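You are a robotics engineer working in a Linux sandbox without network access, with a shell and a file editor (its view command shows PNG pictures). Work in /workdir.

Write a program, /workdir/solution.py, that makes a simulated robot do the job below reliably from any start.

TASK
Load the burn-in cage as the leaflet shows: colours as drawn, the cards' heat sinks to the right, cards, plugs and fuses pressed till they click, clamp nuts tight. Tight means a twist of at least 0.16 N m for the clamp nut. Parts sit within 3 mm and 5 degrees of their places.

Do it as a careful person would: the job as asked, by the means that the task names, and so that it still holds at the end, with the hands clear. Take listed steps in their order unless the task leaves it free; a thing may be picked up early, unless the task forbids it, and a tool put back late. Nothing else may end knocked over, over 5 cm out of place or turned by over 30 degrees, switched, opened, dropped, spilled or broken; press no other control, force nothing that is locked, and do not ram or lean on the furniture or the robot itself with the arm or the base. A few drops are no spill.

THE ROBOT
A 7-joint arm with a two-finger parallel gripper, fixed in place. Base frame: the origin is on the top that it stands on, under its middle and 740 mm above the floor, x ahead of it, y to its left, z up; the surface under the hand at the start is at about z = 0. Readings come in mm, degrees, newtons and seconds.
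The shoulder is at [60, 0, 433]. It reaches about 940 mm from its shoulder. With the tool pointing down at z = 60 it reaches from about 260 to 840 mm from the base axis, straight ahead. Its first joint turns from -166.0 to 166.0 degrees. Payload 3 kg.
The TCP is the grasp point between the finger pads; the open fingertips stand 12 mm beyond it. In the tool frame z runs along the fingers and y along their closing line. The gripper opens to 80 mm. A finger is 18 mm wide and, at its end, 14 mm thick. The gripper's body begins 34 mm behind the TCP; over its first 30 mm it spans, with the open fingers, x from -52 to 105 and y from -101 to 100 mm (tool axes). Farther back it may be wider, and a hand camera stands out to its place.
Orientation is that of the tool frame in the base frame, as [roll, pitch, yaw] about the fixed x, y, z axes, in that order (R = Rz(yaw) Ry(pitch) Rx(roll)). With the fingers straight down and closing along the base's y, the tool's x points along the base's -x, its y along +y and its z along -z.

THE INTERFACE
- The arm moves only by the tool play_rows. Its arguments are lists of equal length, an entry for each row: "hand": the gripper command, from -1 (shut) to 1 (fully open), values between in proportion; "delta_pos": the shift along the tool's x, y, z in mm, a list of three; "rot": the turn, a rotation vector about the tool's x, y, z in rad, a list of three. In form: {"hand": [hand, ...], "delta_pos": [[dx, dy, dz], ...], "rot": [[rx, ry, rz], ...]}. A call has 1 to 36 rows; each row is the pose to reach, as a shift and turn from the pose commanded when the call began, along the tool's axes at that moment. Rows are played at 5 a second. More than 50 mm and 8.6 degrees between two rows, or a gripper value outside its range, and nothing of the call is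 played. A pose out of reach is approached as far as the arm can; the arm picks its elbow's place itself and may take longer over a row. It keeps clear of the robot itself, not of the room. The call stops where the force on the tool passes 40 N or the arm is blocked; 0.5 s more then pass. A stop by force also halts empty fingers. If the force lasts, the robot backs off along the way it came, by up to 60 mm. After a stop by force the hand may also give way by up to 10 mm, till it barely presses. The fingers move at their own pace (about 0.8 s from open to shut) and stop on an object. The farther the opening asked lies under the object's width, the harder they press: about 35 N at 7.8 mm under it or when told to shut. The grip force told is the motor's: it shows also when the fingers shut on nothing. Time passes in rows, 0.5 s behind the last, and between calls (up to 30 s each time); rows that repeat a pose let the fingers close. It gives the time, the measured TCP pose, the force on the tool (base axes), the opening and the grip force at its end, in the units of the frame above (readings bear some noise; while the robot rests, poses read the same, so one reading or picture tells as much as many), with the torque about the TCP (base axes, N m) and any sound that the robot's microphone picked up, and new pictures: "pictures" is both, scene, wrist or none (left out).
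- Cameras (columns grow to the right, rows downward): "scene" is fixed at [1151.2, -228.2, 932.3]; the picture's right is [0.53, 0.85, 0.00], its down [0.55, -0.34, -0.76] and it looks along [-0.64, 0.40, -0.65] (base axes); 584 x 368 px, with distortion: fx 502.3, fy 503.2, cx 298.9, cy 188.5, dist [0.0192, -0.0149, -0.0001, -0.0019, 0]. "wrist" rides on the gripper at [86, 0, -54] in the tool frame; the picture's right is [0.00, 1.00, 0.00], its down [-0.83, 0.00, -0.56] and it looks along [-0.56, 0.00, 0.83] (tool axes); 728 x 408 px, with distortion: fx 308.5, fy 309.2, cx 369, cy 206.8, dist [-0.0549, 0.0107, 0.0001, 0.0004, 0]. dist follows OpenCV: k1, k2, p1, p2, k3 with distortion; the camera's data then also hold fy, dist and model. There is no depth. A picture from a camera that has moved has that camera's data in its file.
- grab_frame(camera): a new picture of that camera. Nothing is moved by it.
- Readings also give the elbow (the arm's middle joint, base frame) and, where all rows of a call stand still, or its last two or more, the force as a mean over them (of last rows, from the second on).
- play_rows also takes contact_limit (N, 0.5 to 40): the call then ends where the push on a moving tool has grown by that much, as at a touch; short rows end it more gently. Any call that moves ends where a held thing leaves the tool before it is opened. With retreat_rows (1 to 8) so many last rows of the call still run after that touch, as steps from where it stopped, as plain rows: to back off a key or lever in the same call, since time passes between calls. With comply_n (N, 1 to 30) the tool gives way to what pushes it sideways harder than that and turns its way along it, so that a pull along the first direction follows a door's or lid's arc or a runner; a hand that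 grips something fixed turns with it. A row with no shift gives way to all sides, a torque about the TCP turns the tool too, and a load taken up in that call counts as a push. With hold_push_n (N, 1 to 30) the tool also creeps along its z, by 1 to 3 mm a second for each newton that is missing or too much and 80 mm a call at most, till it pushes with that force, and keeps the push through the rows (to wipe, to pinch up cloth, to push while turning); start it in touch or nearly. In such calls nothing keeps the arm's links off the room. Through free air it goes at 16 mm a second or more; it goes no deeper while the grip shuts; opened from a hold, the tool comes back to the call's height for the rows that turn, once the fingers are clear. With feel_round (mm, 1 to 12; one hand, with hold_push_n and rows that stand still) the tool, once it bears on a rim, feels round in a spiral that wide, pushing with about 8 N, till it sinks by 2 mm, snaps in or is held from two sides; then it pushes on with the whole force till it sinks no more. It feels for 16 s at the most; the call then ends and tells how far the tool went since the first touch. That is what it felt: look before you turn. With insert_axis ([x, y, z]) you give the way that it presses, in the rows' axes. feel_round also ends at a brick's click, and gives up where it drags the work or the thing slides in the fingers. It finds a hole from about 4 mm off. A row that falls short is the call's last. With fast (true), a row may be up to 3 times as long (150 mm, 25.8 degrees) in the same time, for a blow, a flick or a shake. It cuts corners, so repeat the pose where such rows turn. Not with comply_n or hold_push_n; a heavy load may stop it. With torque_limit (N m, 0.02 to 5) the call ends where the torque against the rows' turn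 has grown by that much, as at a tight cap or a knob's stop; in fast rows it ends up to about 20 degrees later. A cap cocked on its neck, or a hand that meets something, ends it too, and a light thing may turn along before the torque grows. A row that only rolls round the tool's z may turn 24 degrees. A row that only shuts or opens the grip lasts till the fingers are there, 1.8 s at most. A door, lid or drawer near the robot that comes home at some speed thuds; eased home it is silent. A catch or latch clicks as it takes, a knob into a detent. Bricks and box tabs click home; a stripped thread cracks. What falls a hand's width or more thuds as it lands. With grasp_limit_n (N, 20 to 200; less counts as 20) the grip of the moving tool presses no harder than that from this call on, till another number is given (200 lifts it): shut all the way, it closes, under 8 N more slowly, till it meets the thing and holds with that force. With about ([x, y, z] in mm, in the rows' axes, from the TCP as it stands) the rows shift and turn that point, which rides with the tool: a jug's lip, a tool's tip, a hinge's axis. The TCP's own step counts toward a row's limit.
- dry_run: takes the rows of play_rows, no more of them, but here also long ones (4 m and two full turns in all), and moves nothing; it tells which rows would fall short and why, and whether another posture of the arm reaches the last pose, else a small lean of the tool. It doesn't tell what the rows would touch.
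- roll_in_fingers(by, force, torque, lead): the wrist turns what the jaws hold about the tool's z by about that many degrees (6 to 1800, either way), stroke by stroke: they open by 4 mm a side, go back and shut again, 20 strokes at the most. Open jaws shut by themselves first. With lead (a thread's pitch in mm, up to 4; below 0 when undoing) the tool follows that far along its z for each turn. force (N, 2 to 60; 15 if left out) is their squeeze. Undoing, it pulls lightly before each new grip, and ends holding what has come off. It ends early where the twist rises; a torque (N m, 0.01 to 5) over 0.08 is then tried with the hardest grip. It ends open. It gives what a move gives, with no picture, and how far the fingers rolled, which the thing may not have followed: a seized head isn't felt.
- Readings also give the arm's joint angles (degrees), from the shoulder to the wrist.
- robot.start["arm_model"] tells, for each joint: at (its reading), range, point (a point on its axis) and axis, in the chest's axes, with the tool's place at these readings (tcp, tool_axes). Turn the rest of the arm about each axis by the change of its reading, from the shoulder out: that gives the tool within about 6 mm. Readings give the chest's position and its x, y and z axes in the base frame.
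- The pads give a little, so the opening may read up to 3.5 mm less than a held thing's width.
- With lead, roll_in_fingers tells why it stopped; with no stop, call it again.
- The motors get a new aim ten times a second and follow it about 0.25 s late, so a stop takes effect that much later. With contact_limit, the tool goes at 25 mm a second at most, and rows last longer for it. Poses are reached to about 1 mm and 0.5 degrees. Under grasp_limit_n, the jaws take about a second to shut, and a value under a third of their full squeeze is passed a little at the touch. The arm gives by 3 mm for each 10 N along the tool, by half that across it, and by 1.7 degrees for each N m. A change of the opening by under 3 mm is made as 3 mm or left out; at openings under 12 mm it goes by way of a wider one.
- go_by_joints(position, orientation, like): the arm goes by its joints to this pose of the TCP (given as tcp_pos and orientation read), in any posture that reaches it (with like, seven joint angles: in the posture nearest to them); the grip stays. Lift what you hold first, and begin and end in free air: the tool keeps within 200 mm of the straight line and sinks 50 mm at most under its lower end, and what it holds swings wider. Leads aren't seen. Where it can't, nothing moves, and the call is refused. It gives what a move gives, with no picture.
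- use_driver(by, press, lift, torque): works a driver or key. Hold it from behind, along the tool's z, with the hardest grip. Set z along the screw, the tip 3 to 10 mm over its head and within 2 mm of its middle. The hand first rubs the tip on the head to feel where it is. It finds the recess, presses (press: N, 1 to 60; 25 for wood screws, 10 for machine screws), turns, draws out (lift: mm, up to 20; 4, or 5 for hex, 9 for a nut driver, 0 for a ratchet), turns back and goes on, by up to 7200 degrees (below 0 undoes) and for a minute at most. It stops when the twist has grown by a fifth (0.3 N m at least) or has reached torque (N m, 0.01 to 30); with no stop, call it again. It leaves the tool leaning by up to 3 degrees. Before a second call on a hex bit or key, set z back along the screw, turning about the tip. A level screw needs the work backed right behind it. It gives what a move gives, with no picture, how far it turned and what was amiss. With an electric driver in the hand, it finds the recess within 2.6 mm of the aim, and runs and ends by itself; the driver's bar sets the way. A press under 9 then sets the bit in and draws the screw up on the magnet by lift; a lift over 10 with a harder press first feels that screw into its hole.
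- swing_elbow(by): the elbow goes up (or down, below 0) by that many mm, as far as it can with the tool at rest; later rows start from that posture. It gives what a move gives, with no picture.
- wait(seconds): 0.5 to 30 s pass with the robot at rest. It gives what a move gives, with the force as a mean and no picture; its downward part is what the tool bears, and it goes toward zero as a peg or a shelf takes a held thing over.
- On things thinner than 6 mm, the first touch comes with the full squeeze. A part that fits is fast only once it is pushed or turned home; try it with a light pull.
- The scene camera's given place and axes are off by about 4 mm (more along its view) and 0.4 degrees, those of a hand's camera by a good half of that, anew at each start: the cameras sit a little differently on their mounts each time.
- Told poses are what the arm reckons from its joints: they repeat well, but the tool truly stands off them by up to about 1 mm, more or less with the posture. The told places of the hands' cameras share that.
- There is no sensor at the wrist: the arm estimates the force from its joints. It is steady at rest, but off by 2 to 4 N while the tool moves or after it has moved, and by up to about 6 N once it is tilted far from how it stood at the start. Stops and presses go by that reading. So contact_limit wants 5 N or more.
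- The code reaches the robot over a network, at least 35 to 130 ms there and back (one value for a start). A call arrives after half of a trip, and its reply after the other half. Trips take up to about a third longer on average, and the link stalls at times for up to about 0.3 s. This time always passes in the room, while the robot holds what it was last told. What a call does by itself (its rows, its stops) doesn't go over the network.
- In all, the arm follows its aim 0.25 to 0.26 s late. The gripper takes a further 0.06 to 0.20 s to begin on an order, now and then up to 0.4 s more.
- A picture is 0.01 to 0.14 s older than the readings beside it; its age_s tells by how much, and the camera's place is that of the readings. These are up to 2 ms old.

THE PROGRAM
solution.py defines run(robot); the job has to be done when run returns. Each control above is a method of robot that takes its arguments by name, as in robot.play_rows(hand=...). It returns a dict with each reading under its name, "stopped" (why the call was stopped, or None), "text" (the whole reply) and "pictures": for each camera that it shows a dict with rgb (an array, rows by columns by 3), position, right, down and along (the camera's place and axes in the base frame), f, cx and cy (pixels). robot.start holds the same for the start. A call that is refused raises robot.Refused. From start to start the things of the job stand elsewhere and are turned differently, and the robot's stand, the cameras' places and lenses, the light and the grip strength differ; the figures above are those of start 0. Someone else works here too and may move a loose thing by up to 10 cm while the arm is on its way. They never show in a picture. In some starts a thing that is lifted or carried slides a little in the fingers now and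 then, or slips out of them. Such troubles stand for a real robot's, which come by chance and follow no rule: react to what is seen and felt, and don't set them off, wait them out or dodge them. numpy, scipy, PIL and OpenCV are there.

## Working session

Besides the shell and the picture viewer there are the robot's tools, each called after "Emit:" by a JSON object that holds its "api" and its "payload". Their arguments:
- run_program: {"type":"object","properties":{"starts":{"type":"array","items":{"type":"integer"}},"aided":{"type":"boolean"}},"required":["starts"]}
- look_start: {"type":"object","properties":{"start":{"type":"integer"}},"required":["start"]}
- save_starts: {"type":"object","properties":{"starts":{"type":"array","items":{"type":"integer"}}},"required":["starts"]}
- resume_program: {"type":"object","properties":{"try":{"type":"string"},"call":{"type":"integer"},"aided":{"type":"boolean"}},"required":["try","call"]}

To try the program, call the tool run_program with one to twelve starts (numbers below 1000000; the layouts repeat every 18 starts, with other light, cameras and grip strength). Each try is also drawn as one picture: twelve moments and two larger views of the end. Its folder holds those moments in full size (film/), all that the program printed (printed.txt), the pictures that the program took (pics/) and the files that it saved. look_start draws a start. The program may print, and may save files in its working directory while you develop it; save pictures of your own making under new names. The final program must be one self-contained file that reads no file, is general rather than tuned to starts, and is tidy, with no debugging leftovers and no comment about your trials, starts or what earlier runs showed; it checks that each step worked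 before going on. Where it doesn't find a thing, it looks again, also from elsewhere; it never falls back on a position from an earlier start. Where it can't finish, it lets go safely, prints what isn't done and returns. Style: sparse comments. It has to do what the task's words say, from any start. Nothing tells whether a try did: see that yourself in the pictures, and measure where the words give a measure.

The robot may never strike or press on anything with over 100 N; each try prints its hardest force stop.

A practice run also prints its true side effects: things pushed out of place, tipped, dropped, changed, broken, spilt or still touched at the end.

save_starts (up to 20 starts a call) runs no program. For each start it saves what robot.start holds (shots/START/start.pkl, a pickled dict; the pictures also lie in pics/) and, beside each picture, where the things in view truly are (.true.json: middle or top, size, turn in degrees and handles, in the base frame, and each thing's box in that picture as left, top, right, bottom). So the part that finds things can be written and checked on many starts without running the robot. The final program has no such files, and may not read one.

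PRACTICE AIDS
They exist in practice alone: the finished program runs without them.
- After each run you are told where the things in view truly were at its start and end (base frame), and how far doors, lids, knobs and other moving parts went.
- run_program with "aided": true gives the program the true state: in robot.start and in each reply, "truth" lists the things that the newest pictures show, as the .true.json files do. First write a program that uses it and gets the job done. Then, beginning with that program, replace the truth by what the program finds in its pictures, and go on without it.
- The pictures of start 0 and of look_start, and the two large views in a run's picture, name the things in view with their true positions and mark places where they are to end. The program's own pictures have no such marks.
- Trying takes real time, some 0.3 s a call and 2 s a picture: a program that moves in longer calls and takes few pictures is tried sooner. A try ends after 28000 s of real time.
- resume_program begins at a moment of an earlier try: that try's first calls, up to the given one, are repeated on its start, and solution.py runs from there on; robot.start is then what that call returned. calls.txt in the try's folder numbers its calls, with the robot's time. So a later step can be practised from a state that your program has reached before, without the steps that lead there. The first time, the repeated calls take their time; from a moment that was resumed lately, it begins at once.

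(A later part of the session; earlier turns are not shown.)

Emit:
{"api": "run_program", "payload": {"starts": [253,240,242,243,245,248,252,254], "aided": true}}

```text
start 253: the program ran to its end; ended at 386 s after 173 calls; force stops 0; side effects: none; picture: runs/025_start253/film.png
truly, at the start (base frame, mm): card guide middle [97.0, 383.0, 33.0], turned 0.0 degrees; card guide middle [97.0, 439.0, 33.0], turned 180.0 degrees; hold-down bar middle [615.0, 357.0, 20.0], turned 0.0 degrees; red driver card middle [110.0, 305.0, 50.0], turned 0.0 degrees; red load plug middle [585.0, 191.0, 16.0], turned -130.0 degrees; blue driver card middle [2.0, 305.0, 50.0], turned 0.0 degrees; blue load plug middle [643.0, 270.0, 16.0], turned -142.0 degrees; yellow driver card middle [146.0, 305.0, 50.0], turned 0.0 degrees; yellow load plug middle [542.0, 195.0, 16.0], turned 116.0 degrees; yellow driver card middle [38.0, 305.0, 50.0], turned 0.0 degrees; yellow load plug middle [594.0, 319.0, 16.0], turned -91.0 degrees; red driver card middle [182.0, 305.0, 50.0], turned 0.0 degrees; red load plug middle [530.0, 277.0, 23.0], turned 0.0 degrees; blue driver card middle [74.0, 305.0, 50.0], turned 0.0 degrees; blue load plug middle [630.0, 215.0, 23.0], turned 0.0 degrees; cartridge fuse middle [728.0, 186.0, 13.0], turned 132.0 degrees
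truly, at the end (base frame, mm): card guide middle [97.0, 383.0, 33.0], turned 0.0 degrees; card guide middle [97.0, 439.0, 33.0], turned 180.0 degrees; hold-down bar middle [355.0, 324.0, 119.0], turned -180.0 degrees; red driver card middle [110.0, 305.0, 50.0], turned 0.0 degrees; red load plug middle [585.0, 191.0, 16.0], turned -131.0 degrees; blue driver card middle [2.0, 305.0, 50.0], turned 0.0 degrees; blue load plug middle [643.0, 270.0, 16.0], turned -141.0 degrees; yellow driver card middle [146.0, 305.0, 50.0], turned 0.0 degrees; yellow load plug middle [542.0, 195.0, 16.0], turned 118.0 degrees; yellow driver card middle [38.0, 305.0, 50.0], turned 0.0 degrees; red driver card middle [182.0, 305.0, 50.0], turned 0.0 degrees; red load plug middle [530.0, 277.0, 23.0], turned 0.0 degrees; blue driver card middle [74.0, 305.0, 50.0], turned 0.0 degrees; blue load plug middle [630.0, 215.0, 23.0], turned 0.0 degrees; cartridge fuse middle [728.0, 186.0, 13.0], turned 132.0 degrees; cartridge fuse middle [768.0, 226.0, 5.0], turned -144.0 degrees
! 47 the bar slipped out of the fingers
! 87 the bar slipped out of the fingers
! 125 the bar slipped out of the fingers
The cage is loaded.
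calls 173 cpu 198 MB 411

start 240: the program ran to its end; ended at 1182 s after 585 calls; force stops 1, the hardest at 40 N; side effects: none; picture: runs/025_start240/film.png
truly, at the start (base frame, mm): card guide middle [97.0, 383.0, 33.0], turned 0.0 degrees; card guide middle [97.0, 439.0, 33.0], turned 180.0 degrees; hold-down bar middle [615.0, 357.0, 20.0], turned 0.0 degrees; red driver card middle [110.0, 305.0, 50.0], turned 0.0 degrees; red load plug middle [565.0, 249.0, 16.0], turned -53.0 degrees; blue driver card middle [2.0, 305.0, 50.0], turned 0.0 degrees; blue load plug middle [657.0, 315.0, 16.0], turned 91.0 degrees; yellow driver card middle [146.0, 305.0, 50.0], turned 0.0 degrees; yellow load plug middle [530.0, 215.0, 23.0], turned 0.0 degrees; yellow driver card middle [38.0, 305.0, 50.0], turned 0.0 degrees; yellow load plug middle [603.0, 312.0, 16.0], turned -84.0 degrees; red driver card middle [182.0, 305.0, 50.0], turned 0.0 degrees; red load plug middle [530.0, 277.0, 23.0], turned 0.0 degrees; blue driver card middle [74.0, 305.0, 50.0], turned 0.0 degrees; blue load plug middle [649.0, 211.0, 16.0], turned 136.0 degrees; cartridge fuse middle [707.0, 238.0, 13.0], turned 27.0 degrees
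truly, at the end (base frame, mm): card guide middle [97.0, 383.0, 33.0], turned 0.0 degrees; card guide middle [97.0, 439.0, 33.0], turned 180.0 degrees; hold-down bar middle [597.0, 349.0, 32.0], turned -4.0 degrees; red driver card middle [110.0, 305.0, 50.0], turned 0.0 degrees; red load plug middle [565.0, 249.0, 16.0], turned -53.0 degrees; blue driver card middle [2.0, 305.0, 50.0], turned 0.0 degrees; blue load plug middle [656.0, 312.0, 16.0], turned 85.0 degrees; yellow driver card middle [146.0, 305.0, 50.0], turned 0.0 degrees; yellow load plug middle [530.0, 215.0, 23.0], turned 0.0 degrees; yellow driver card middle [38.0, 305.0, 50.0], turned 0.0 degrees; yellow load plug middle [603.0, 312.0, 16.0], turned -84.0 degrees; red driver card middle [182.0, 305.0, 50.0], turned 0.0 degrees; red load plug middle [530.0, 277.0, 23.0], turned 0.0 degrees; blue driver card middle [74.0, 305.0, 50.0], turned 0.0 degrees; blue load plug middle [649.0, 211.0, 16.0], turned 137.0 degrees; cartridge fuse middle [707.0, 238.0, 13.0], turned 27.0 degrees
! 48 the bar slipped out of the fingers
! 86 the bar slipped out of the fingers
! 123 the bar slipped out of the fingers
! 190 the bar is not where it was
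! 255 the bar is not where it was
! 320 the bar is not where it was
! 386 the bar is not where it was
! 453 a move was stopped
! 518 the bar is not where it was
! 583 the bar is not where it was
Stopped because the bar is not where it was. Not done: bar.
calls 585 cpu 391 MB 430

start 242: the program ran to its end; ended at 591 s after 272 calls; force stops 0; side effects: none; picture: runs/025_start242/film.png
truly, at the start (base frame, mm): card guide middle [753.0, 267.0, 33.0], turned -180.0 degrees; card guide middle [753.0, 211.0, 33.0], turned 0.0 degrees; hold-down bar middle [235.0, 293.0, 20.0], turned -180.0 degrees; red driver card middle [740.0, 345.0, 50.0], turned -180.0 degrees; red load plug middle [241.0, 484.0, 13.0], turned 90.0 degrees; blue driver card middle [848.0, 345.0, 50.0], turned -180.0 degrees; blue load plug middle [220.0, 373.0, 23.0], turned -180.0 degrees; yellow driver card middle [704.0, 345.0, 50.0], turned -180.0 degrees; yellow load plug middle [286.0, 418.0, 16.0], turned 15.0 degrees; yellow driver card middle [812.0, 345.0, 50.0], turned -180.0 degrees; yellow load plug middle [270.0, 373.0, 23.0], turned -180.0 degrees; red driver card middle [668.0, 345.0, 50.0], turned -180.0 degrees; red load plug middle [308.0, 360.0, 16.0], turned -179.0 degrees; blue driver card middle [776.0, 345.0, 50.0], turned -180.0 degrees; blue load plug middle [200.0, 416.0, 16.0], turned 127.0 degrees; cartridge fuse middle [149.0, 532.0, 5.0], turned -11.0 degrees
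truly, at the end (base frame, mm): card guide middle [753.0, 267.0, 33.0], turned -180.0 degrees; card guide middle [753.0, 211.0, 33.0], turned 0.0 degrees; hold-down bar middle [495.0, 327.0, 119.0], turned 0.0 degrees; red driver card middle [740.0, 345.0, 50.0], turned -180.0 degrees; red load plug middle [241.0, 484.0, 13.0], turned 90.0 degrees; blue driver card middle [848.0, 345.0, 50.0], turned -180.0 degrees; blue load plug middle [220.0, 373.0, 23.0], turned -180.0 degrees; yellow driver card middle [704.0, 345.0, 50.0], turned -180.0 degrees; yellow load plug middle [286.0, 418.0, 16.0], turned 15.0 degrees; yellow driver card middle [812.0, 345.0, 50.0], turned -180.0 degrees; yellow load plug middle [270.0, 373.0, 23.0], turned -180.0 degrees; red driver card middle [668.0, 345.0, 50.0], turned -180.0 degrees; red load plug middle [308.0, 360.0, 16.0], turned -180.0 degrees; blue driver card middle [776.0, 345.0, 50.0], turned -180.0 degrees; blue load plug middle [200.0, 416.0, 16.0], turned 126.0 degrees; cartridge fuse middle [149.0, 532.0, 5.0], turned -11.0 degrees
! 51 the bar slipped out of the fingers
! 92 no bar lay where it could be gripped
! 132 the bar slipped out of the fingers
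! 170 the bar slipped out of the fingers
! 218 something lies where a part was to be set down
The cage is loaded.
calls 272 cpu 196 MB 416

start 243: the program ran to its end; ended at 651 s after 308 calls; force stops 0; side effects: none; picture: runs/025_start243/film.png
truly, at the start (base frame, mm): card guide middle [721.0, -344.0, 33.0], turned 135.0 degrees; card guide middle [682.0, -383.0, 33.0], turned -45.0 degrees; hold-down bar middle [373.0, 41.0, 20.0], turned 135.0 degrees; red driver card middle [767.0, -280.0, 50.0], turned 135.0 degrees; red load plug middle [487.0, 97.0, 16.0], turned 96.0 degrees; blue driver card middle [844.0, -356.0, 50.0], turned 135.0 degrees; blue load plug middle [419.0, 108.0, 23.0], turned 135.0 degrees; yellow driver card middle [742.0, -254.0, 50.0], turned 135.0 degrees; yellow load plug middle [523.0, 70.0, 16.0], turned 69.0 degrees; yellow driver card middle [818.0, -331.0, 50.0], turned 135.0 degrees; yellow load plug middle [455.0, 73.0, 23.0], turned 135.0 degrees; red driver card middle [717.0, -229.0, 50.0], turned 135.0 degrees; red load plug middle [490.0, 37.0, 23.0], turned 135.0 degrees; blue driver card middle [793.0, -305.0, 50.0], turned 135.0 degrees; blue load plug middle [465.0, 175.0, 16.0], turned -48.0 degrees; cartridge fuse middle [413.0, 245.0, 13.0], turned 49.0 degrees
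truly, at the end (base frame, mm): card guide middle [721.0, -344.0, 33.0], turned 135.0 degrees; card guide middle [682.0, -383.0, 33.0], turned -45.0 degrees; hold-down bar middle [581.0, -120.0, 119.0], turned -45.0 degrees; red driver card middle [767.0, -280.0, 50.0], turned 135.0 degrees; red load plug middle [487.0, 97.0, 16.0], turned 95.0 degrees; blue driver card middle [844.0, -356.0, 50.0], turned 135.0 degrees; blue load plug middle [424.0, 111.0, 23.0], turned 122.0 degrees; yellow driver card middle [742.0, -254.0, 50.0], turned 135.0 degrees; yellow load plug middle [523.0, 70.0, 16.0], turned 68.0 degrees; yellow driver card middle [818.0, -331.0, 50.0], turned 135.0 degrees; yellow load plug middle [455.0, 73.0, 23.0], turned 135.0 degrees; red driver card middle [717.0, -229.0, 50.0], turned 135.0 degrees; red load plug middle [490.0, 37.0, 23.0], turned 135.0 degrees; blue driver card middle [793.0, -305.0, 50.0], turned 135.0 degrees; blue load plug middle [465.0, 175.0, 16.0], turned -47.0 degrees; cartridge fuse middle [413.0, 245.0, 13.0], turned 49.0 degrees
! 49 the bar slipped out of the fingers
! 88 the bar slipped out of the fingers
! 130 the bar slipped out of the fingers
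! 175 no bar lay where it could be gripped
! 214 no bar lay where it could be gripped
! 256 no bar lay where it could be gripped
The cage is loaded.
calls 308 cpu 217 MB 412

start 245: the program ran to its end; ended at 631 s after 299 calls; force stops 0; side effects: none; picture: runs/025_start245/film.png
truly, at the start (base frame, mm): card guide middle [269.0, 273.0, 33.0], turned -45.0 degrees; card guide middle [308.0, 313.0, 33.0], turned 135.0 degrees; hold-down bar middle [617.0, -112.0, 20.0], turned -45.0 degrees; red driver card middle [222.0, 209.0, 50.0], turned -45.0 degrees; red load plug middle [438.0, -212.0, 12.0], turned -135.0 degrees; blue driver card middle [146.0, 285.0, 50.0], turned -45.0 degrees; blue load plug middle [571.0, -179.0, 23.0], turned -45.0 degrees; yellow driver card middle [248.0, 183.0, 50.0], turned -45.0 degrees; yellow load plug middle [445.0, -151.0, 16.0], turned -8.0 degrees; yellow driver card middle [172.0, 260.0, 50.0], turned -45.0 degrees; yellow load plug middle [535.0, -143.0, 23.0], turned -45.0 degrees; red driver card middle [273.0, 158.0, 50.0], turned -45.0 degrees; red load plug middle [501.0, -76.0, 16.0], turned -87.0 degrees; blue driver card middle [197.0, 234.0, 50.0], turned -45.0 degrees; blue load plug middle [489.0, -265.0, 8.0], turned -56.0 degrees; cartridge fuse middle [646.0, -304.0, 5.0], turned 7.0 degrees
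truly, at the end (base frame, mm): card guide middle [269.0, 273.0, 33.0], turned -45.0 degrees; card guide middle [308.0, 313.0, 33.0], turned 135.0 degrees; hold-down bar middle [409.0, 49.0, 119.0], turned 135.0 degrees; red driver card middle [222.0, 209.0, 50.0], turned -45.0 degrees; red load plug middle [438.0, -212.0, 12.0], turned -135.0 degrees; blue driver card middle [146.0, 285.0, 50.0], turned -45.0 degrees; blue load plug middle [571.0, -179.0, 23.0], turned -45.0 degrees; yellow driver card middle [248.0, 183.0, 50.0], turned -45.0 degrees; yellow load plug middle [445.0, -151.0, 16.0], turned -8.0 degrees; yellow driver card middle [172.0, 260.0, 50.0], turned -45.0 degrees; yellow load plug middle [535.0, -143.0, 23.0], turned -45.0 degrees; red driver card middle [273.0, 158.0, 50.0], turned -45.0 degrees; red load plug middle [497.0, -79.0, 16.0], turned -78.0 degrees; blue driver card middle [197.0, 234.0, 50.0], turned -45.0 degrees; blue load plug middle [489.0, -265.0, 8.0], turned -56.0 degrees; cartridge fuse middle [646.0, -304.0, 5.0], turned 7.0 degrees
! 50 the bar slipped out of the fingers
! 90 the bar slipped out of the fingers
! 131 no bar lay where it could be gripped
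! 169 no bar lay where it could be gripped
! 207 the bar slipped out of the fingers
The cage is loaded.
calls 299 cpu 214 MB 414

start 248: the program ran to its end; ended at 1236 s after 605 calls; force stops 0; side effects: none; picture: runs/025_start248/film.png
truly, at the start (base frame, mm): card guide middle [703.0, 217.0, 33.0], turned -180.0 degrees; card guide middle [703.0, 161.0, 33.0], turned 0.0 degrees; hold-down bar middle [185.0, 243.0, 20.0], turned -180.0 degrees; red driver card middle [690.0, 295.0, 50.0], turned -180.0 degrees; red load plug middle [193.0, 381.0, 16.0], turned 63.0 degrees; blue driver card middle [798.0, 295.0, 50.0], turned -180.0 degrees; blue load plug middle [170.0, 323.0, 23.0], turned -180.0 degrees; yellow driver card middle [654.0, 295.0, 50.0], turned -180.0 degrees; yellow load plug middle [291.0, 372.0, 16.0], turned 77.0 degrees; yellow driver card middle [762.0, 295.0, 50.0], turned -180.0 degrees; yellow load plug middle [210.0, 300.0, 16.0], turned -166.0 degrees; red driver card middle [618.0, 295.0, 50.0], turned -180.0 degrees; red load plug middle [270.0, 323.0, 23.0], turned -180.0 degrees; blue driver card middle [726.0, 295.0, 50.0], turned -180.0 degrees; blue load plug middle [174.0, 433.0, 13.0], turned 90.0 degrees; cartridge fuse middle [143.0, 362.0, 13.0], turned 93.0 degrees
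truly, at the end (base frame, mm): card guide middle [703.0, 217.0, 33.0], turned -180.0 degrees; card guide middle [702.0, 156.0, 34.0], turned 0.0 degrees; hold-down bar middle [129.0, 291.0, 16.0], turned 176.0 degrees; red driver card middle [690.0, 295.0, 50.0], turned -180.0 degrees; red load plug middle [193.0, 381.0, 16.0], turned 64.0 degrees; blue driver card middle [798.0, 295.0, 50.0], turned -180.0 degrees; blue load plug middle [170.0, 323.0, 23.0], turned -180.0 degrees; yellow driver card middle [654.0, 295.0, 50.0], turned -180.0 degrees; yellow load plug middle [291.0, 372.0, 16.0], turned 78.0 degrees; yellow driver card middle [762.0, 295.0, 50.0], turned -180.0 degrees; yellow load plug middle [211.0, 312.0, 16.0], turned 150.0 degrees; red driver card middle [618.0, 295.0, 50.0], turned -180.0 degrees; red load plug middle [270.0, 323.0, 23.0], turned -180.0 degrees; blue driver card middle [726.0, 295.0, 50.0], turned -180.0 degrees; blue load plug middle [174.0, 433.0, 13.0], turned 90.0 degrees; cartridge fuse middle [143.0, 362.0, 13.0], turned 93.0 degrees
! 51 the bar slipped out of the fingers
! 93 the bar slipped out of the fingers
! 174 no bar lay where it could be gripped
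! 252 no bar lay where it could be gripped
! 315 no bar was found within reach
! 392 the bar is not where it was
! 465 the bar is not where it was
! 526 no bar was found within reach
! 603 the bar is not where it was
Stopped because the bar is not where it was. Not done: bar.
calls 605 cpu 404 MB 427

start 252: the program ran to its end; ended at 733 s after 331 calls; force stops 0; side effects: none; picture: runs/025_start252/film.png
truly, at the start (base frame, mm): card guide middle [-3.0, 383.0, 33.0], turned 0.0 degrees; card guide middle [-3.0, 439.0, 33.0], turned 180.0 degrees; hold-down bar middle [515.0, 357.0, 20.0], turned 0.0 degrees; red driver card middle [10.0, 305.0, 50.0], turned 0.0 degrees; red load plug middle [480.0, 215.0, 23.0], turned 0.0 degrees; blue driver card middle [-98.0, 305.0, 50.0], turned 0.0 degrees; blue load plug middle [530.0, 277.0, 23.0], turned 0.0 degrees; yellow driver card middle [46.0, 305.0, 50.0], turned 0.0 degrees; yellow load plug middle [436.0, 236.0, 16.0], turned 0.0 degrees; yellow driver card middle [-62.0, 305.0, 50.0], turned 0.0 degrees; yellow load plug middle [480.0, 277.0, 23.0], turned 0.0 degrees; red driver card middle [82.0, 305.0, 50.0], turned 0.0 degrees; red load plug middle [416.0, 282.0, 16.0], turned 19.0 degrees; blue driver card middle [-26.0, 305.0, 50.0], turned 0.0 degrees; blue load plug middle [495.0, 158.0, 8.0], turned -44.0 degrees; cartridge fuse middle [617.0, 158.0, 5.0], turned 50.0 degrees
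truly, at the end (base frame, mm): card guide middle [-3.0, 383.0, 33.0], turned 0.0 degrees; card guide middle [-3.0, 439.0, 33.0], turned 180.0 degrees; hold-down bar middle [256.0, 325.0, 119.0], turned 0.0 degrees; red driver card middle [10.0, 305.0, 50.0], turned 0.0 degrees; red load plug middle [480.0, 215.0, 23.0], turned 0.0 degrees; blue driver card middle [-98.0, 305.0, 50.0], turned 0.0 degrees; blue load plug middle [530.0, 277.0, 23.0], turned 0.0 degrees; yellow driver card middle [46.0, 305.0, 50.0], turned 0.0 degrees; yellow load plug middle [436.0, 236.0, 16.0], turned -1.0 degrees; yellow driver card middle [-62.0, 305.0, 50.0], turned 0.0 degrees; yellow load plug middle [480.0, 277.0, 23.0], turned 0.0 degrees; red driver card middle [82.0, 305.0, 50.0], turned 0.0 degrees; red load plug middle [416.0, 282.0, 16.0], turned 18.0 degrees; blue driver card middle [-26.0, 305.0, 50.0], turned 0.0 degrees; blue load plug middle [495.0, 158.0, 8.0], turned -44.0 degrees; cartridge fuse middle [617.0, 158.0, 5.0], turned 50.0 degrees
! 47 the bar slipped out of the fingers
! 87 the bar slipped out of the fingers
! 129 no bar lay where it could be gripped
! 169 no bar lay where it could be gripped
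! 204 the bar was not gripped well
! 245 no bar lay where it could be gripped
! 283 the bar slipped out of the fingers
The cage is loaded.
calls 331 cpu 259 MB 415

start 254: the program ran to its end; ended at 395 s after 182 calls; force stops 0; side effects: none; picture: runs/025_start254/film.png
truly, at the start (base frame, mm): card guide middle [753.0, 267.0, 33.0], turned 180.0 degrees; card guide middle [753.0, 211.0, 33.0], turned 0.0 degrees; hold-down bar middle [235.0, 293.0, 20.0], turned -180.0 degrees; red driver card middle [740.0, 345.0, 50.0], turned -180.0 degrees; red load plug middle [270.0, 435.0, 23.0], turned -180.0 degrees; blue driver card middle [848.0, 345.0, 50.0], turned -180.0 degrees; blue load plug middle [219.0, 327.0, 16.0], turned 160.0 degrees; yellow driver card middle [704.0, 345.0, 50.0], turned -180.0 degrees; yellow load plug middle [307.0, 486.0, 13.0], turned 90.0 degrees; yellow driver card middle [812.0, 345.0, 50.0], turned -180.0 degrees; yellow load plug middle [251.0, 350.0, 16.0], turned 169.0 degrees; red driver card middle [668.0, 345.0, 50.0], turned -180.0 degrees; red load plug middle [317.0, 330.0, 16.0], turned 116.0 degrees; blue driver card middle [776.0, 345.0, 50.0], turned -180.0 degrees; blue load plug middle [226.0, 456.0, 16.0], turned 52.0 degrees; cartridge fuse middle [85.0, 449.0, 5.0], turned 87.0 degrees
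truly, at the end (base frame, mm): card guide middle [753.0, 267.0, 33.0], turned 180.0 degrees; card guide middle [753.0, 211.0, 33.0], turned 0.0 degrees; hold-down bar middle [496.0, 326.0, 119.0], turned -180.0 degrees; red driver card middle [740.0, 345.0, 50.0], turned 180.0 degrees; red load plug middle [270.0, 435.0, 23.0], turned 180.0 degrees; blue driver card middle [848.0, 345.0, 50.0], turned 180.0 degrees; blue load plug middle [219.0, 327.0, 16.0], turned 159.0 degrees; yellow driver card middle [704.0, 345.0, 50.0], turned 180.0 degrees; yellow load plug middle [307.0, 486.0, 13.0], turned 90.0 degrees; yellow driver card middle [812.0, 345.0, 50.0], turned 180.0 degrees; yellow load plug middle [251.0, 350.0, 16.0], turned 168.0 degrees; red driver card middle [668.0, 345.0, 50.0], turned 180.0 degrees; red load plug middle [317.0, 330.0, 16.0], turned 115.0 degrees; blue driver card middle [776.0, 345.0, 50.0], turned 180.0 degrees; blue load plug middle [226.0, 456.0, 16.0], turned 52.0 degrees; cartridge fuse middle [85.0, 449.0, 5.0], turned 87.0 degrees
! 49 the bar slipped out of the fingers
! 90 the bar slipped out of the fingers
! 134 the bar slipped out of the fingers
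The cage is loaded.
calls 182 cpu 134 MB 410
```

```bash
cd /workdir && ls && wc -l src/*.py && cat mk_final.py && cat build.py
```

```text
build.py
cal_fuse.py
cardholds.pkl
d1.py
d10.py
d11.py
d12.py
d13.py
d14.py
d15.py
d16.py
d17.py
d18.py
d19.py
d2.py
d20.py
d21.py
d22.py
d23.py
d24.py
d25.py
d26.py
d27.py
d28.py
d29.py
d3.py
d30.py
d4.py
d5.py
d6.py
d7.py
d8.py
d9.py
dev.py
e1.py
e2.py
e3.py
e4.py
e5.py
ed.py
ev_board.py
ev_cardhold.py
ev_cover.py
ev_find.py
ev_flip.py
ev_fuse.pkl
ev_fuse.py
ev_fuse2.py
ev_guide.py
ev_guide2.py
ev_holds.pkl
ev_holds.py
ev_plan.py
ev_route.py
ev_shove.py
ev_sink.pkl
ev_sink.py
ev_sits.py
fallen.pkl
fuses.pkl
gcases.pkl
holds.pkl
hook.py
k1.py
kits.pkl
lib0.py
lint.py
m1.py
m2.py
m3.py
m4.py
mk_cardholds.py
mk_fallen.py
mk_final.py
mk_fuses.py
mk_holds.py
mont.py
nt.sh
pics
runs
s1.py
s2.py
s3.py
s4.py
s5.py
s6.py
s7.py
sh_holds.py
shots
solution.py
src
src_bak1
src_bak2
src_bak3
src_bak4
src_bak5
start0
sub.py
t1.py
t2_.py
t3.py
t4.py
t5.py
t6.py
t_.py
tools.py
tr.sh
v
v1.py
why.py
x_arm.py
x_drop.py
x_dropb.py
x_dropg.py
x_jam.py
   104 src/a_geometry.py
   289 src/b_vision.py
   117 src/c_body.py
   239 src/d_kit.py
   266 src/e_arm.py
   172 src/f_find.py
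   227 src/g1_parts.py
   102 src/g2_cards.py
   260 src/h_plan.py
   502 src/i_job.py
  2278 total
import glob,re,sys
s=''.join(open(f).read() for f in sorted(glob.glob('/workdir/src/*.py')))
s=s.replace(' if self.todo is None else ()','')
s='\n'.join(l for l in s.split('\n') if not re.match(r'\s*(note\(|checkpoint\(self\)|restore\(job\))',l))
s=re.sub(r'\n{4,}','\n\n\n',s).rstrip()+'\n'
compile(s,'s','exec')
open(sys.argv[1] if len(sys.argv)>1 else '/workdir/solution.py','w').write(s)
import sys,glob,pickle,base64
s=''.join(open(f).read() for f in sorted(glob.glob('/workdir/src/*.py')))+open('/workdir/hook.py').read()
if len(sys.argv)>2:
    st=pickle.load(open(f'/workdir/runs/{sys.argv[1]}/states.pkl','rb'))[0][int(sys.argv[2])]
    s+=f'_STATE,_FIRST={base64.b64encode(pickle.dumps(st))!r},{sys.argv[2]}\n'
for f in sys.argv[3:]: s+=open(f).read()
open('/workdir/solution.py','w').write(s); compile(s,'s','exec')
```

```bash
cd /workdir && cat src/g1_parts.py
```

```text
# ---------------------------------------------------------------- finding the parts

GRID = 2.0


def top_faces(kind, rest):
    """The height of a resting part's upper faces and their outlines by tint."""
    shape = kind.shape
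    corners = apply(rest, shape.corners)
    normals, _ = shape.planes(corners)
    outlines, heights = {}, []
    for face, tint in enumerate(shape.tints_when(normals)):
        if tint in (kind.colour, "light", "dark", *FAINT) and tint and normals[face, 2] > 0.1:
            points = corners[[k for i, j, f, g in shape.edges if face in (f, g) for k in (i, j)]]
            outlines.setdefault(tint, []).append(points[:, :2])
            heights.append(points[:, 2].mean())
    return round(float(np.mean(heights))), {tint: np.vstack(points) for tint, points in outlines.items()}


def stencil(points, yaw, half):
    """Weights that compare what lies inside an outline with the rim round it."""
    fine = np.zeros((4 * (2 * half + 1),) * 2, np.uint8)
    hull = cv2.convexHull(np.round((points @ turn(Z, yaw)[:2, :2].T / GRID + half + 0.375) * 64).astype(np.int32))
    cv2.fillConvexPoly(fine, hull, 1, shift=4)
    rim = cv2.dilate(fine, cv2.getStructuringElement(cv2.MORPH_ELLIPSE, (21, 21))) - fine
    return cv2.resize((fine / fine.sum() - rim / rim.sum()).astype(np.float32), (2 * half + 1,) * 2, interpolation=cv2.INTER_AREA) * 8


def guesses(kind, views, window, slices):
    """Resting parts of this kind whose tops match the views, the best first."""
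    found = []
    for rest in kind.rests:
        height, outlines = top_faces(kind, rest)
        points = level_grid(window, GRID, height)
        points[..., 2] += ground(points, 8)
        for tint in outlines:
            if (height, tint) not in slices:
                tints = COLOURS + ("white",) if kind.colour else [tint]
                slices.update({(height, t): v for t, v in vote(views, points, tints).items()})
        radius = max(np.linalg.norm(p, axis=1).max() for p in outlines.values())
        yaws = np.arange(0, 360 if len(outlines) > 1 else 180, min(15, 250 / radius))
        scores = np.array([np.min([cv2.filter2D(slices[height, tint], -1, stencil(p, yaw, int(radius / GRID) + 4))
                                   for tint, p in outlines.items()], 0) for yaw in yaws])
        best = scores.max(0)
        for i, j in np.argwhere((best > 0.3) & (best == cv2.dilate(best, np.ones((9, 9), np.uint8)))):
            pose = shift(*points[i, j] - height * Z) @ turn(Z, yaws[np.argmax(scores[:, i, j])]) @ rest
            found.append(Part(kind, pose, float(best[i, j])))
    return sorted(found, key=lambda guess: -guess.score)


def best_views(views, kind, pose, count=4):
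    points = apply(pose, kind.shape.corners)

    def worth(view):
        line = pose[:3, 3] - view.pose[:3, 3]
        return view.shows(view.project(points)).mean() * (line @ view.pose[:3, 2] > 20) * -unit(line)[2] / norm(line)

    ranked, chosen = sorted(views, key=worth, reverse=True), []
    for view in ranked:
        if worth(view) > 0.3 * worth(ranked[0]) and all(norm((view.pose - other.pose)[:3, 3]) > 20 for other in chosen):
            chosen.append(view)
    return chosen[:count]


def about(pose, six, axes=np.eye(4)):
    """A pose shifted along and turned about these axes, round its own origin."""
    R = axes[:3, :3]
    return shift(*pose[:3, 3] + R @ six[:3]) @ twist(R @ six[3:]) @ shift(*-pose[:3, 3]) @ pose


def fit_part(kind, pose, views, spread, reaches, blockers=()):
    shape = kind.shape.without("metal")
    x, share = fit(shape, views, lambda x: (apply(about(pose, x), shape.corners), [v.pose for v in views]), spread, reaches, blockers)
    return about(pose, x), share


def levelled(kind, pose, slack=1.0):
    """The pose of a part at rest that is nearly this one, or None if the part lies askew."""
    level = ground(pose[:3, 3])
    for resting, same in itertools.product(kind.rests + kind.lays, kind.flips if kind is GUIDE else kind.same):
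        R = (pose @ same)[:3, :3] @ resting[:3, :3].T
        if R[2, 2] > np.cos(np.radians(6 * slack)) and abs(pose[2, 3] - level - resting[2, 3]) < 2.5 * slack:
            return shift(*pose[:2, 3], level) @ turn(Z, heading(R[:, 0])) @ resting @ inverse(same)
    return None


def unrolled(kind, pose):
    """Sets the roll that can't be seen: a fuse has its z uppermost, and a tipped nut a level line from flat to flat."""
    if kind is NUT and abs(pose[2, 2]) < 0.98:
        return pose @ turn(Z, wrap(heading(pose[2]) - 15, 30))
    return pose @ turn(X, -heading((pose[2, 2], pose[2, 1]))) if kind is FUSE else pose


def fit_resting(kind, start, views, blockers, reaches=(6, 4, 3, 2)):
    """A part's pose and the share of its outline seen; it is taken to lie level unless it clearly does not."""
    tilt = 0.5 if kind.name == "card" and start[2, 2] > 0.995 else 4
    pose, share = fit_part(kind, start, views, (3, 3, 2, tilt, tilt, 6), reaches, blockers)
    pose, corners = unrolled(kind, pose), apply(pose, kind.shape.corners)
    share *= 0.65 if corners[:, 2].min() < ground(corners).min() - 2.5 else 1
    for flat, its_reaches in ((levelled(kind, pose), (3, 2, 2)), (levelled(kind, start, 2.5 if kind is GUIDE else 1), reaches)):
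        if flat is not None:
            flat, flat_share = fit_part(kind, flat, views, (2, 2, 0.15, 0.1, 0.1, 3), its_reaches, blockers)
            if flat_share > 0.88 * share:
                return flat, max(share, flat_share)
    return pose, share


def fit_askew(kind, pose, views, blockers):
    """The best fit from several tilts, for a part that may lean on something."""
    tilts = itertools.product((35, 65) if kind is NUT else (20,), range(0, 360, 60))
    starts = [pose] + [about(pose, np.r_[0, 0, 0, apply(turn(Z, side), X * tilt)]) for tilt, side in tilts]
    if kind is GUIDE:
        starts = [about(pose, np.r_[0, 0, rise, pose[:3, 0] * roll]) for rise in (0, 8, 16) for roll in both_ways(20, 40)]
    best = max((fit_part(kind, start, views, (3, 3, 3, 6, 6, 6), (7, 5, 3, 2), blockers) for start in starts), key=lambda f: f[1])[0]
    askew, level = fit_resting(kind, best, views, blockers, (3, 2, 2)), fit_resting(kind, pose, views, blockers)
    return askew if askew[1] > 1.2 * level[1] else level


def mark_evidence(kind, pose, views, blockers):
    """Above 0 if the marks show where this pose puts them, below 0 if they are missing there."""
    tint, least, marks = kind.marks
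    points, evidence = apply(pose, marks), 0.0
    for view in views:
        uv = view.project(points)
        shown = view.shows(uv) & ((points - view.pose[:3, 3]) @ view.pose[:3, 2] > 20)
        for shape, corners in [Part(kind, pose).blocker, *blockers]:
            shown &= ~shape.hides(corners, points, view.pose[:3, 3])
        values = sample(view.photo.map(tint), uv)
        if kind.colour:
            shown &= sum(sample(view.photo.mask(colour), uv) for colour in COLOURS) < 0.3
        if kind is GUIDE:
            beside = np.minimum(*(sample(view.photo.map(tint), view.project(points + pose[:3, 0] * aside)) for aside in (-10, 10)))
            values = np.clip(1 - values / (beside + 1), -0.1, 0.5)
        evidence += np.sum(values[shown] - least)
    return evidence


def right_way_round(kind, pose, views, blockers):
    return max((pose @ flip for flip in kind.flips), key=lambda candidate: mark_evidence(kind, candidate, views, blockers))


def slide(six):
    """A held part's shift and turn about the middle of the pads, in the tool's frame."""
    return shift(z=8) @ nudge(six) @ shift(z=-8)


def fit_held(kind, hold, view):
    """The hold on a part that may have slid or turned between the pads, and the share of its outline seen."""
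    shape, corners = kind.shape.without("white"), apply(inverse(hold), kind.shape.corners)

    def fitted(start, reaches=(4, 4, 3, 2, 2), spread=(0.1 if kind is FUSE else 1.2, 0.3, 1.5, 0.3, 2.0, 0.3)):
        x, share = fit(shape, [view], lambda x: (apply(view.tool @ slide(start + x), corners), [view.pose]), spread, reaches)
        return start + x, share

    def merit(found):
        return found[1] - 0.012 * norm(found[0][:3]) - 0.005 * norm(found[0][3:])

    best = fitted(np.zeros(6), spread=(0.3, 0.3, 0.25, 0.1, 0.3, 0.1))
    if best[1] < 0.88:
        ways = ((0,), range(-12, 13, 3)) if kind.span(X) > 100 else ((-2.5, 0, 2.5), range(-16, 17, 8))
        if kind is FUSE:
            ways = (0,), (0,) if abs(hold[0, 1]) > 0.9 else ways[1]
        starts = [np.r_[aside * X - sink * view.tool[2, :3], 0, swing, 0] for sink, aside, swing in itertools.product((-2, 1, 4, 7), *ways)]
        tried = sorted((fitted(start, (4, 3) if kind is FUSE else (9, 5, 3)) for start in starts), key=merit)
        slid = max([fitted(np.zeros(6))] + [fitted(start) for start, _ in tried[-4:]], key=merit)
        if kind.name == "card" and slid[1] < 0.9:
            starts = [slid[0] + np.r_[0, 0, 0, tilt * hold[1, :3] + swing * Y] for tilt in (-6, -3, 3, 6) for swing in (-6, 0, 6)]
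            slid = max([slid] + [fitted(start, spread=(1.2, 0.3, 1.5, 1, 2, 1)) for start in starts], key=merit)
        if merit(slid) > merit(best) + 0.08:
            best = slid
    if kind.name == "card":
        best = fitted(best[0], (6, 4, 4, 3, 2, 2), (1, 0.4, 1, 1, 3, 0.7))
    return hold @ inverse(slide(best[0])), best[1]


def blockers_near(parts, pose, without=None, radius=170):
    near = [p.blocker for p in parts if p is not without and norm(p.pose[:2, 3] - pose[:2, 3]) < radius]
    return near + [(BOARD, BOARD.corners)]


def find_parts(kinds, views, window, known, leaflet):
    """New parts of these kinds in a window; a kind is listed as often as parts of it are wanted."""
    slices, found = {}, []

    def is_free(part):
        return clearance(part.boxes, leaflet) > -10 and all(clearance(part.boxes, p.boxes) > -3 for p in known + found)

    def fitted(guess, method):
        near, blockers = best_views(views, guess.kind, guess.pose), blockers_near(known + found, guess.pose)
        flips = NUT.flips if guess.kind is NUT else [np.eye(4)]
        pose, share = max((method(guess.kind, guess.pose @ flip, near, blockers) for flip in flips), key=lambda found: found[1])
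        return Part(guess.kind, pose, share * guess.score ** 0.5, near)

    for name in dict.fromkeys(kind.name for kind in kinds):
        wanted, candidates = [kind for kind in kinds if kind.name == name], []
        for kind in dict.fromkeys(wanted):
            free = [part for part in guesses(kind, views, window, slices) if is_free(part)]
            candidates += free[:3 * wanted.count(kind) + (6 if kind in (NUT, FUSE) else 2)]
        for method, least in ((fit_resting, 0.55), (fit_resting, 0.4) if name == "card" else (fit_askew, 0.36)):
            tried = [fitted(guess, method) for guess in candidates if guess.kind in wanted and is_free(guess)]
            for part in sorted(tried, key=lambda part: -part.score):
                if part.score > least and part.kind in wanted and is_free(part):
                    wanted.remove(part.kind)
                    found.append(part)
    return found


def orient(part, views, parts):
    """Turns a part's pose the way round that its marks show."""
    near, blockers = best_views(views, part.kind, part.pose), blockers_near(parts, part.pose, part)
    part.pose = fit_resting(part.kind, right_way_round(part.kind, part.pose, views, blockers), near, blockers, (3, 2))[0]


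def find_clutter(views, known):
    """Boxes round the low dark things on the mat that are not parts: cradles and blocks."""
    points = level_grid(MAT, 1.0, MAT_Z + 5)
    views = [view.without(part.blocker[1] for part in known) for view in views]
    dark = (vote(views, points, ["dark"])["dark"] > 0.2) & (inside(points, MAT) > 3) & (inside(points, BOARD_EDGE) < -8)
    boxes = []
    for outline in cv2.findContours(dark.astype(np.uint8), cv2.RETR_EXTERNAL, cv2.CHAIN_APPROX_NONE)[0]:
        (i, j), (length, width), angle = cv2.minAreaRect(outline)
        B = box((-length / 2, -width / 2, 0), (length / 2, width / 2, 8), shift(MAT[0] + i, MAT[2] + j, MAT_Z) @ turn(Z, angle))
        if 15 < length * width < 900 and min(length, width) > 2.5:
            boxes.append(B)
    return np.array(boxes).reshape(-1, 4, 4)
```

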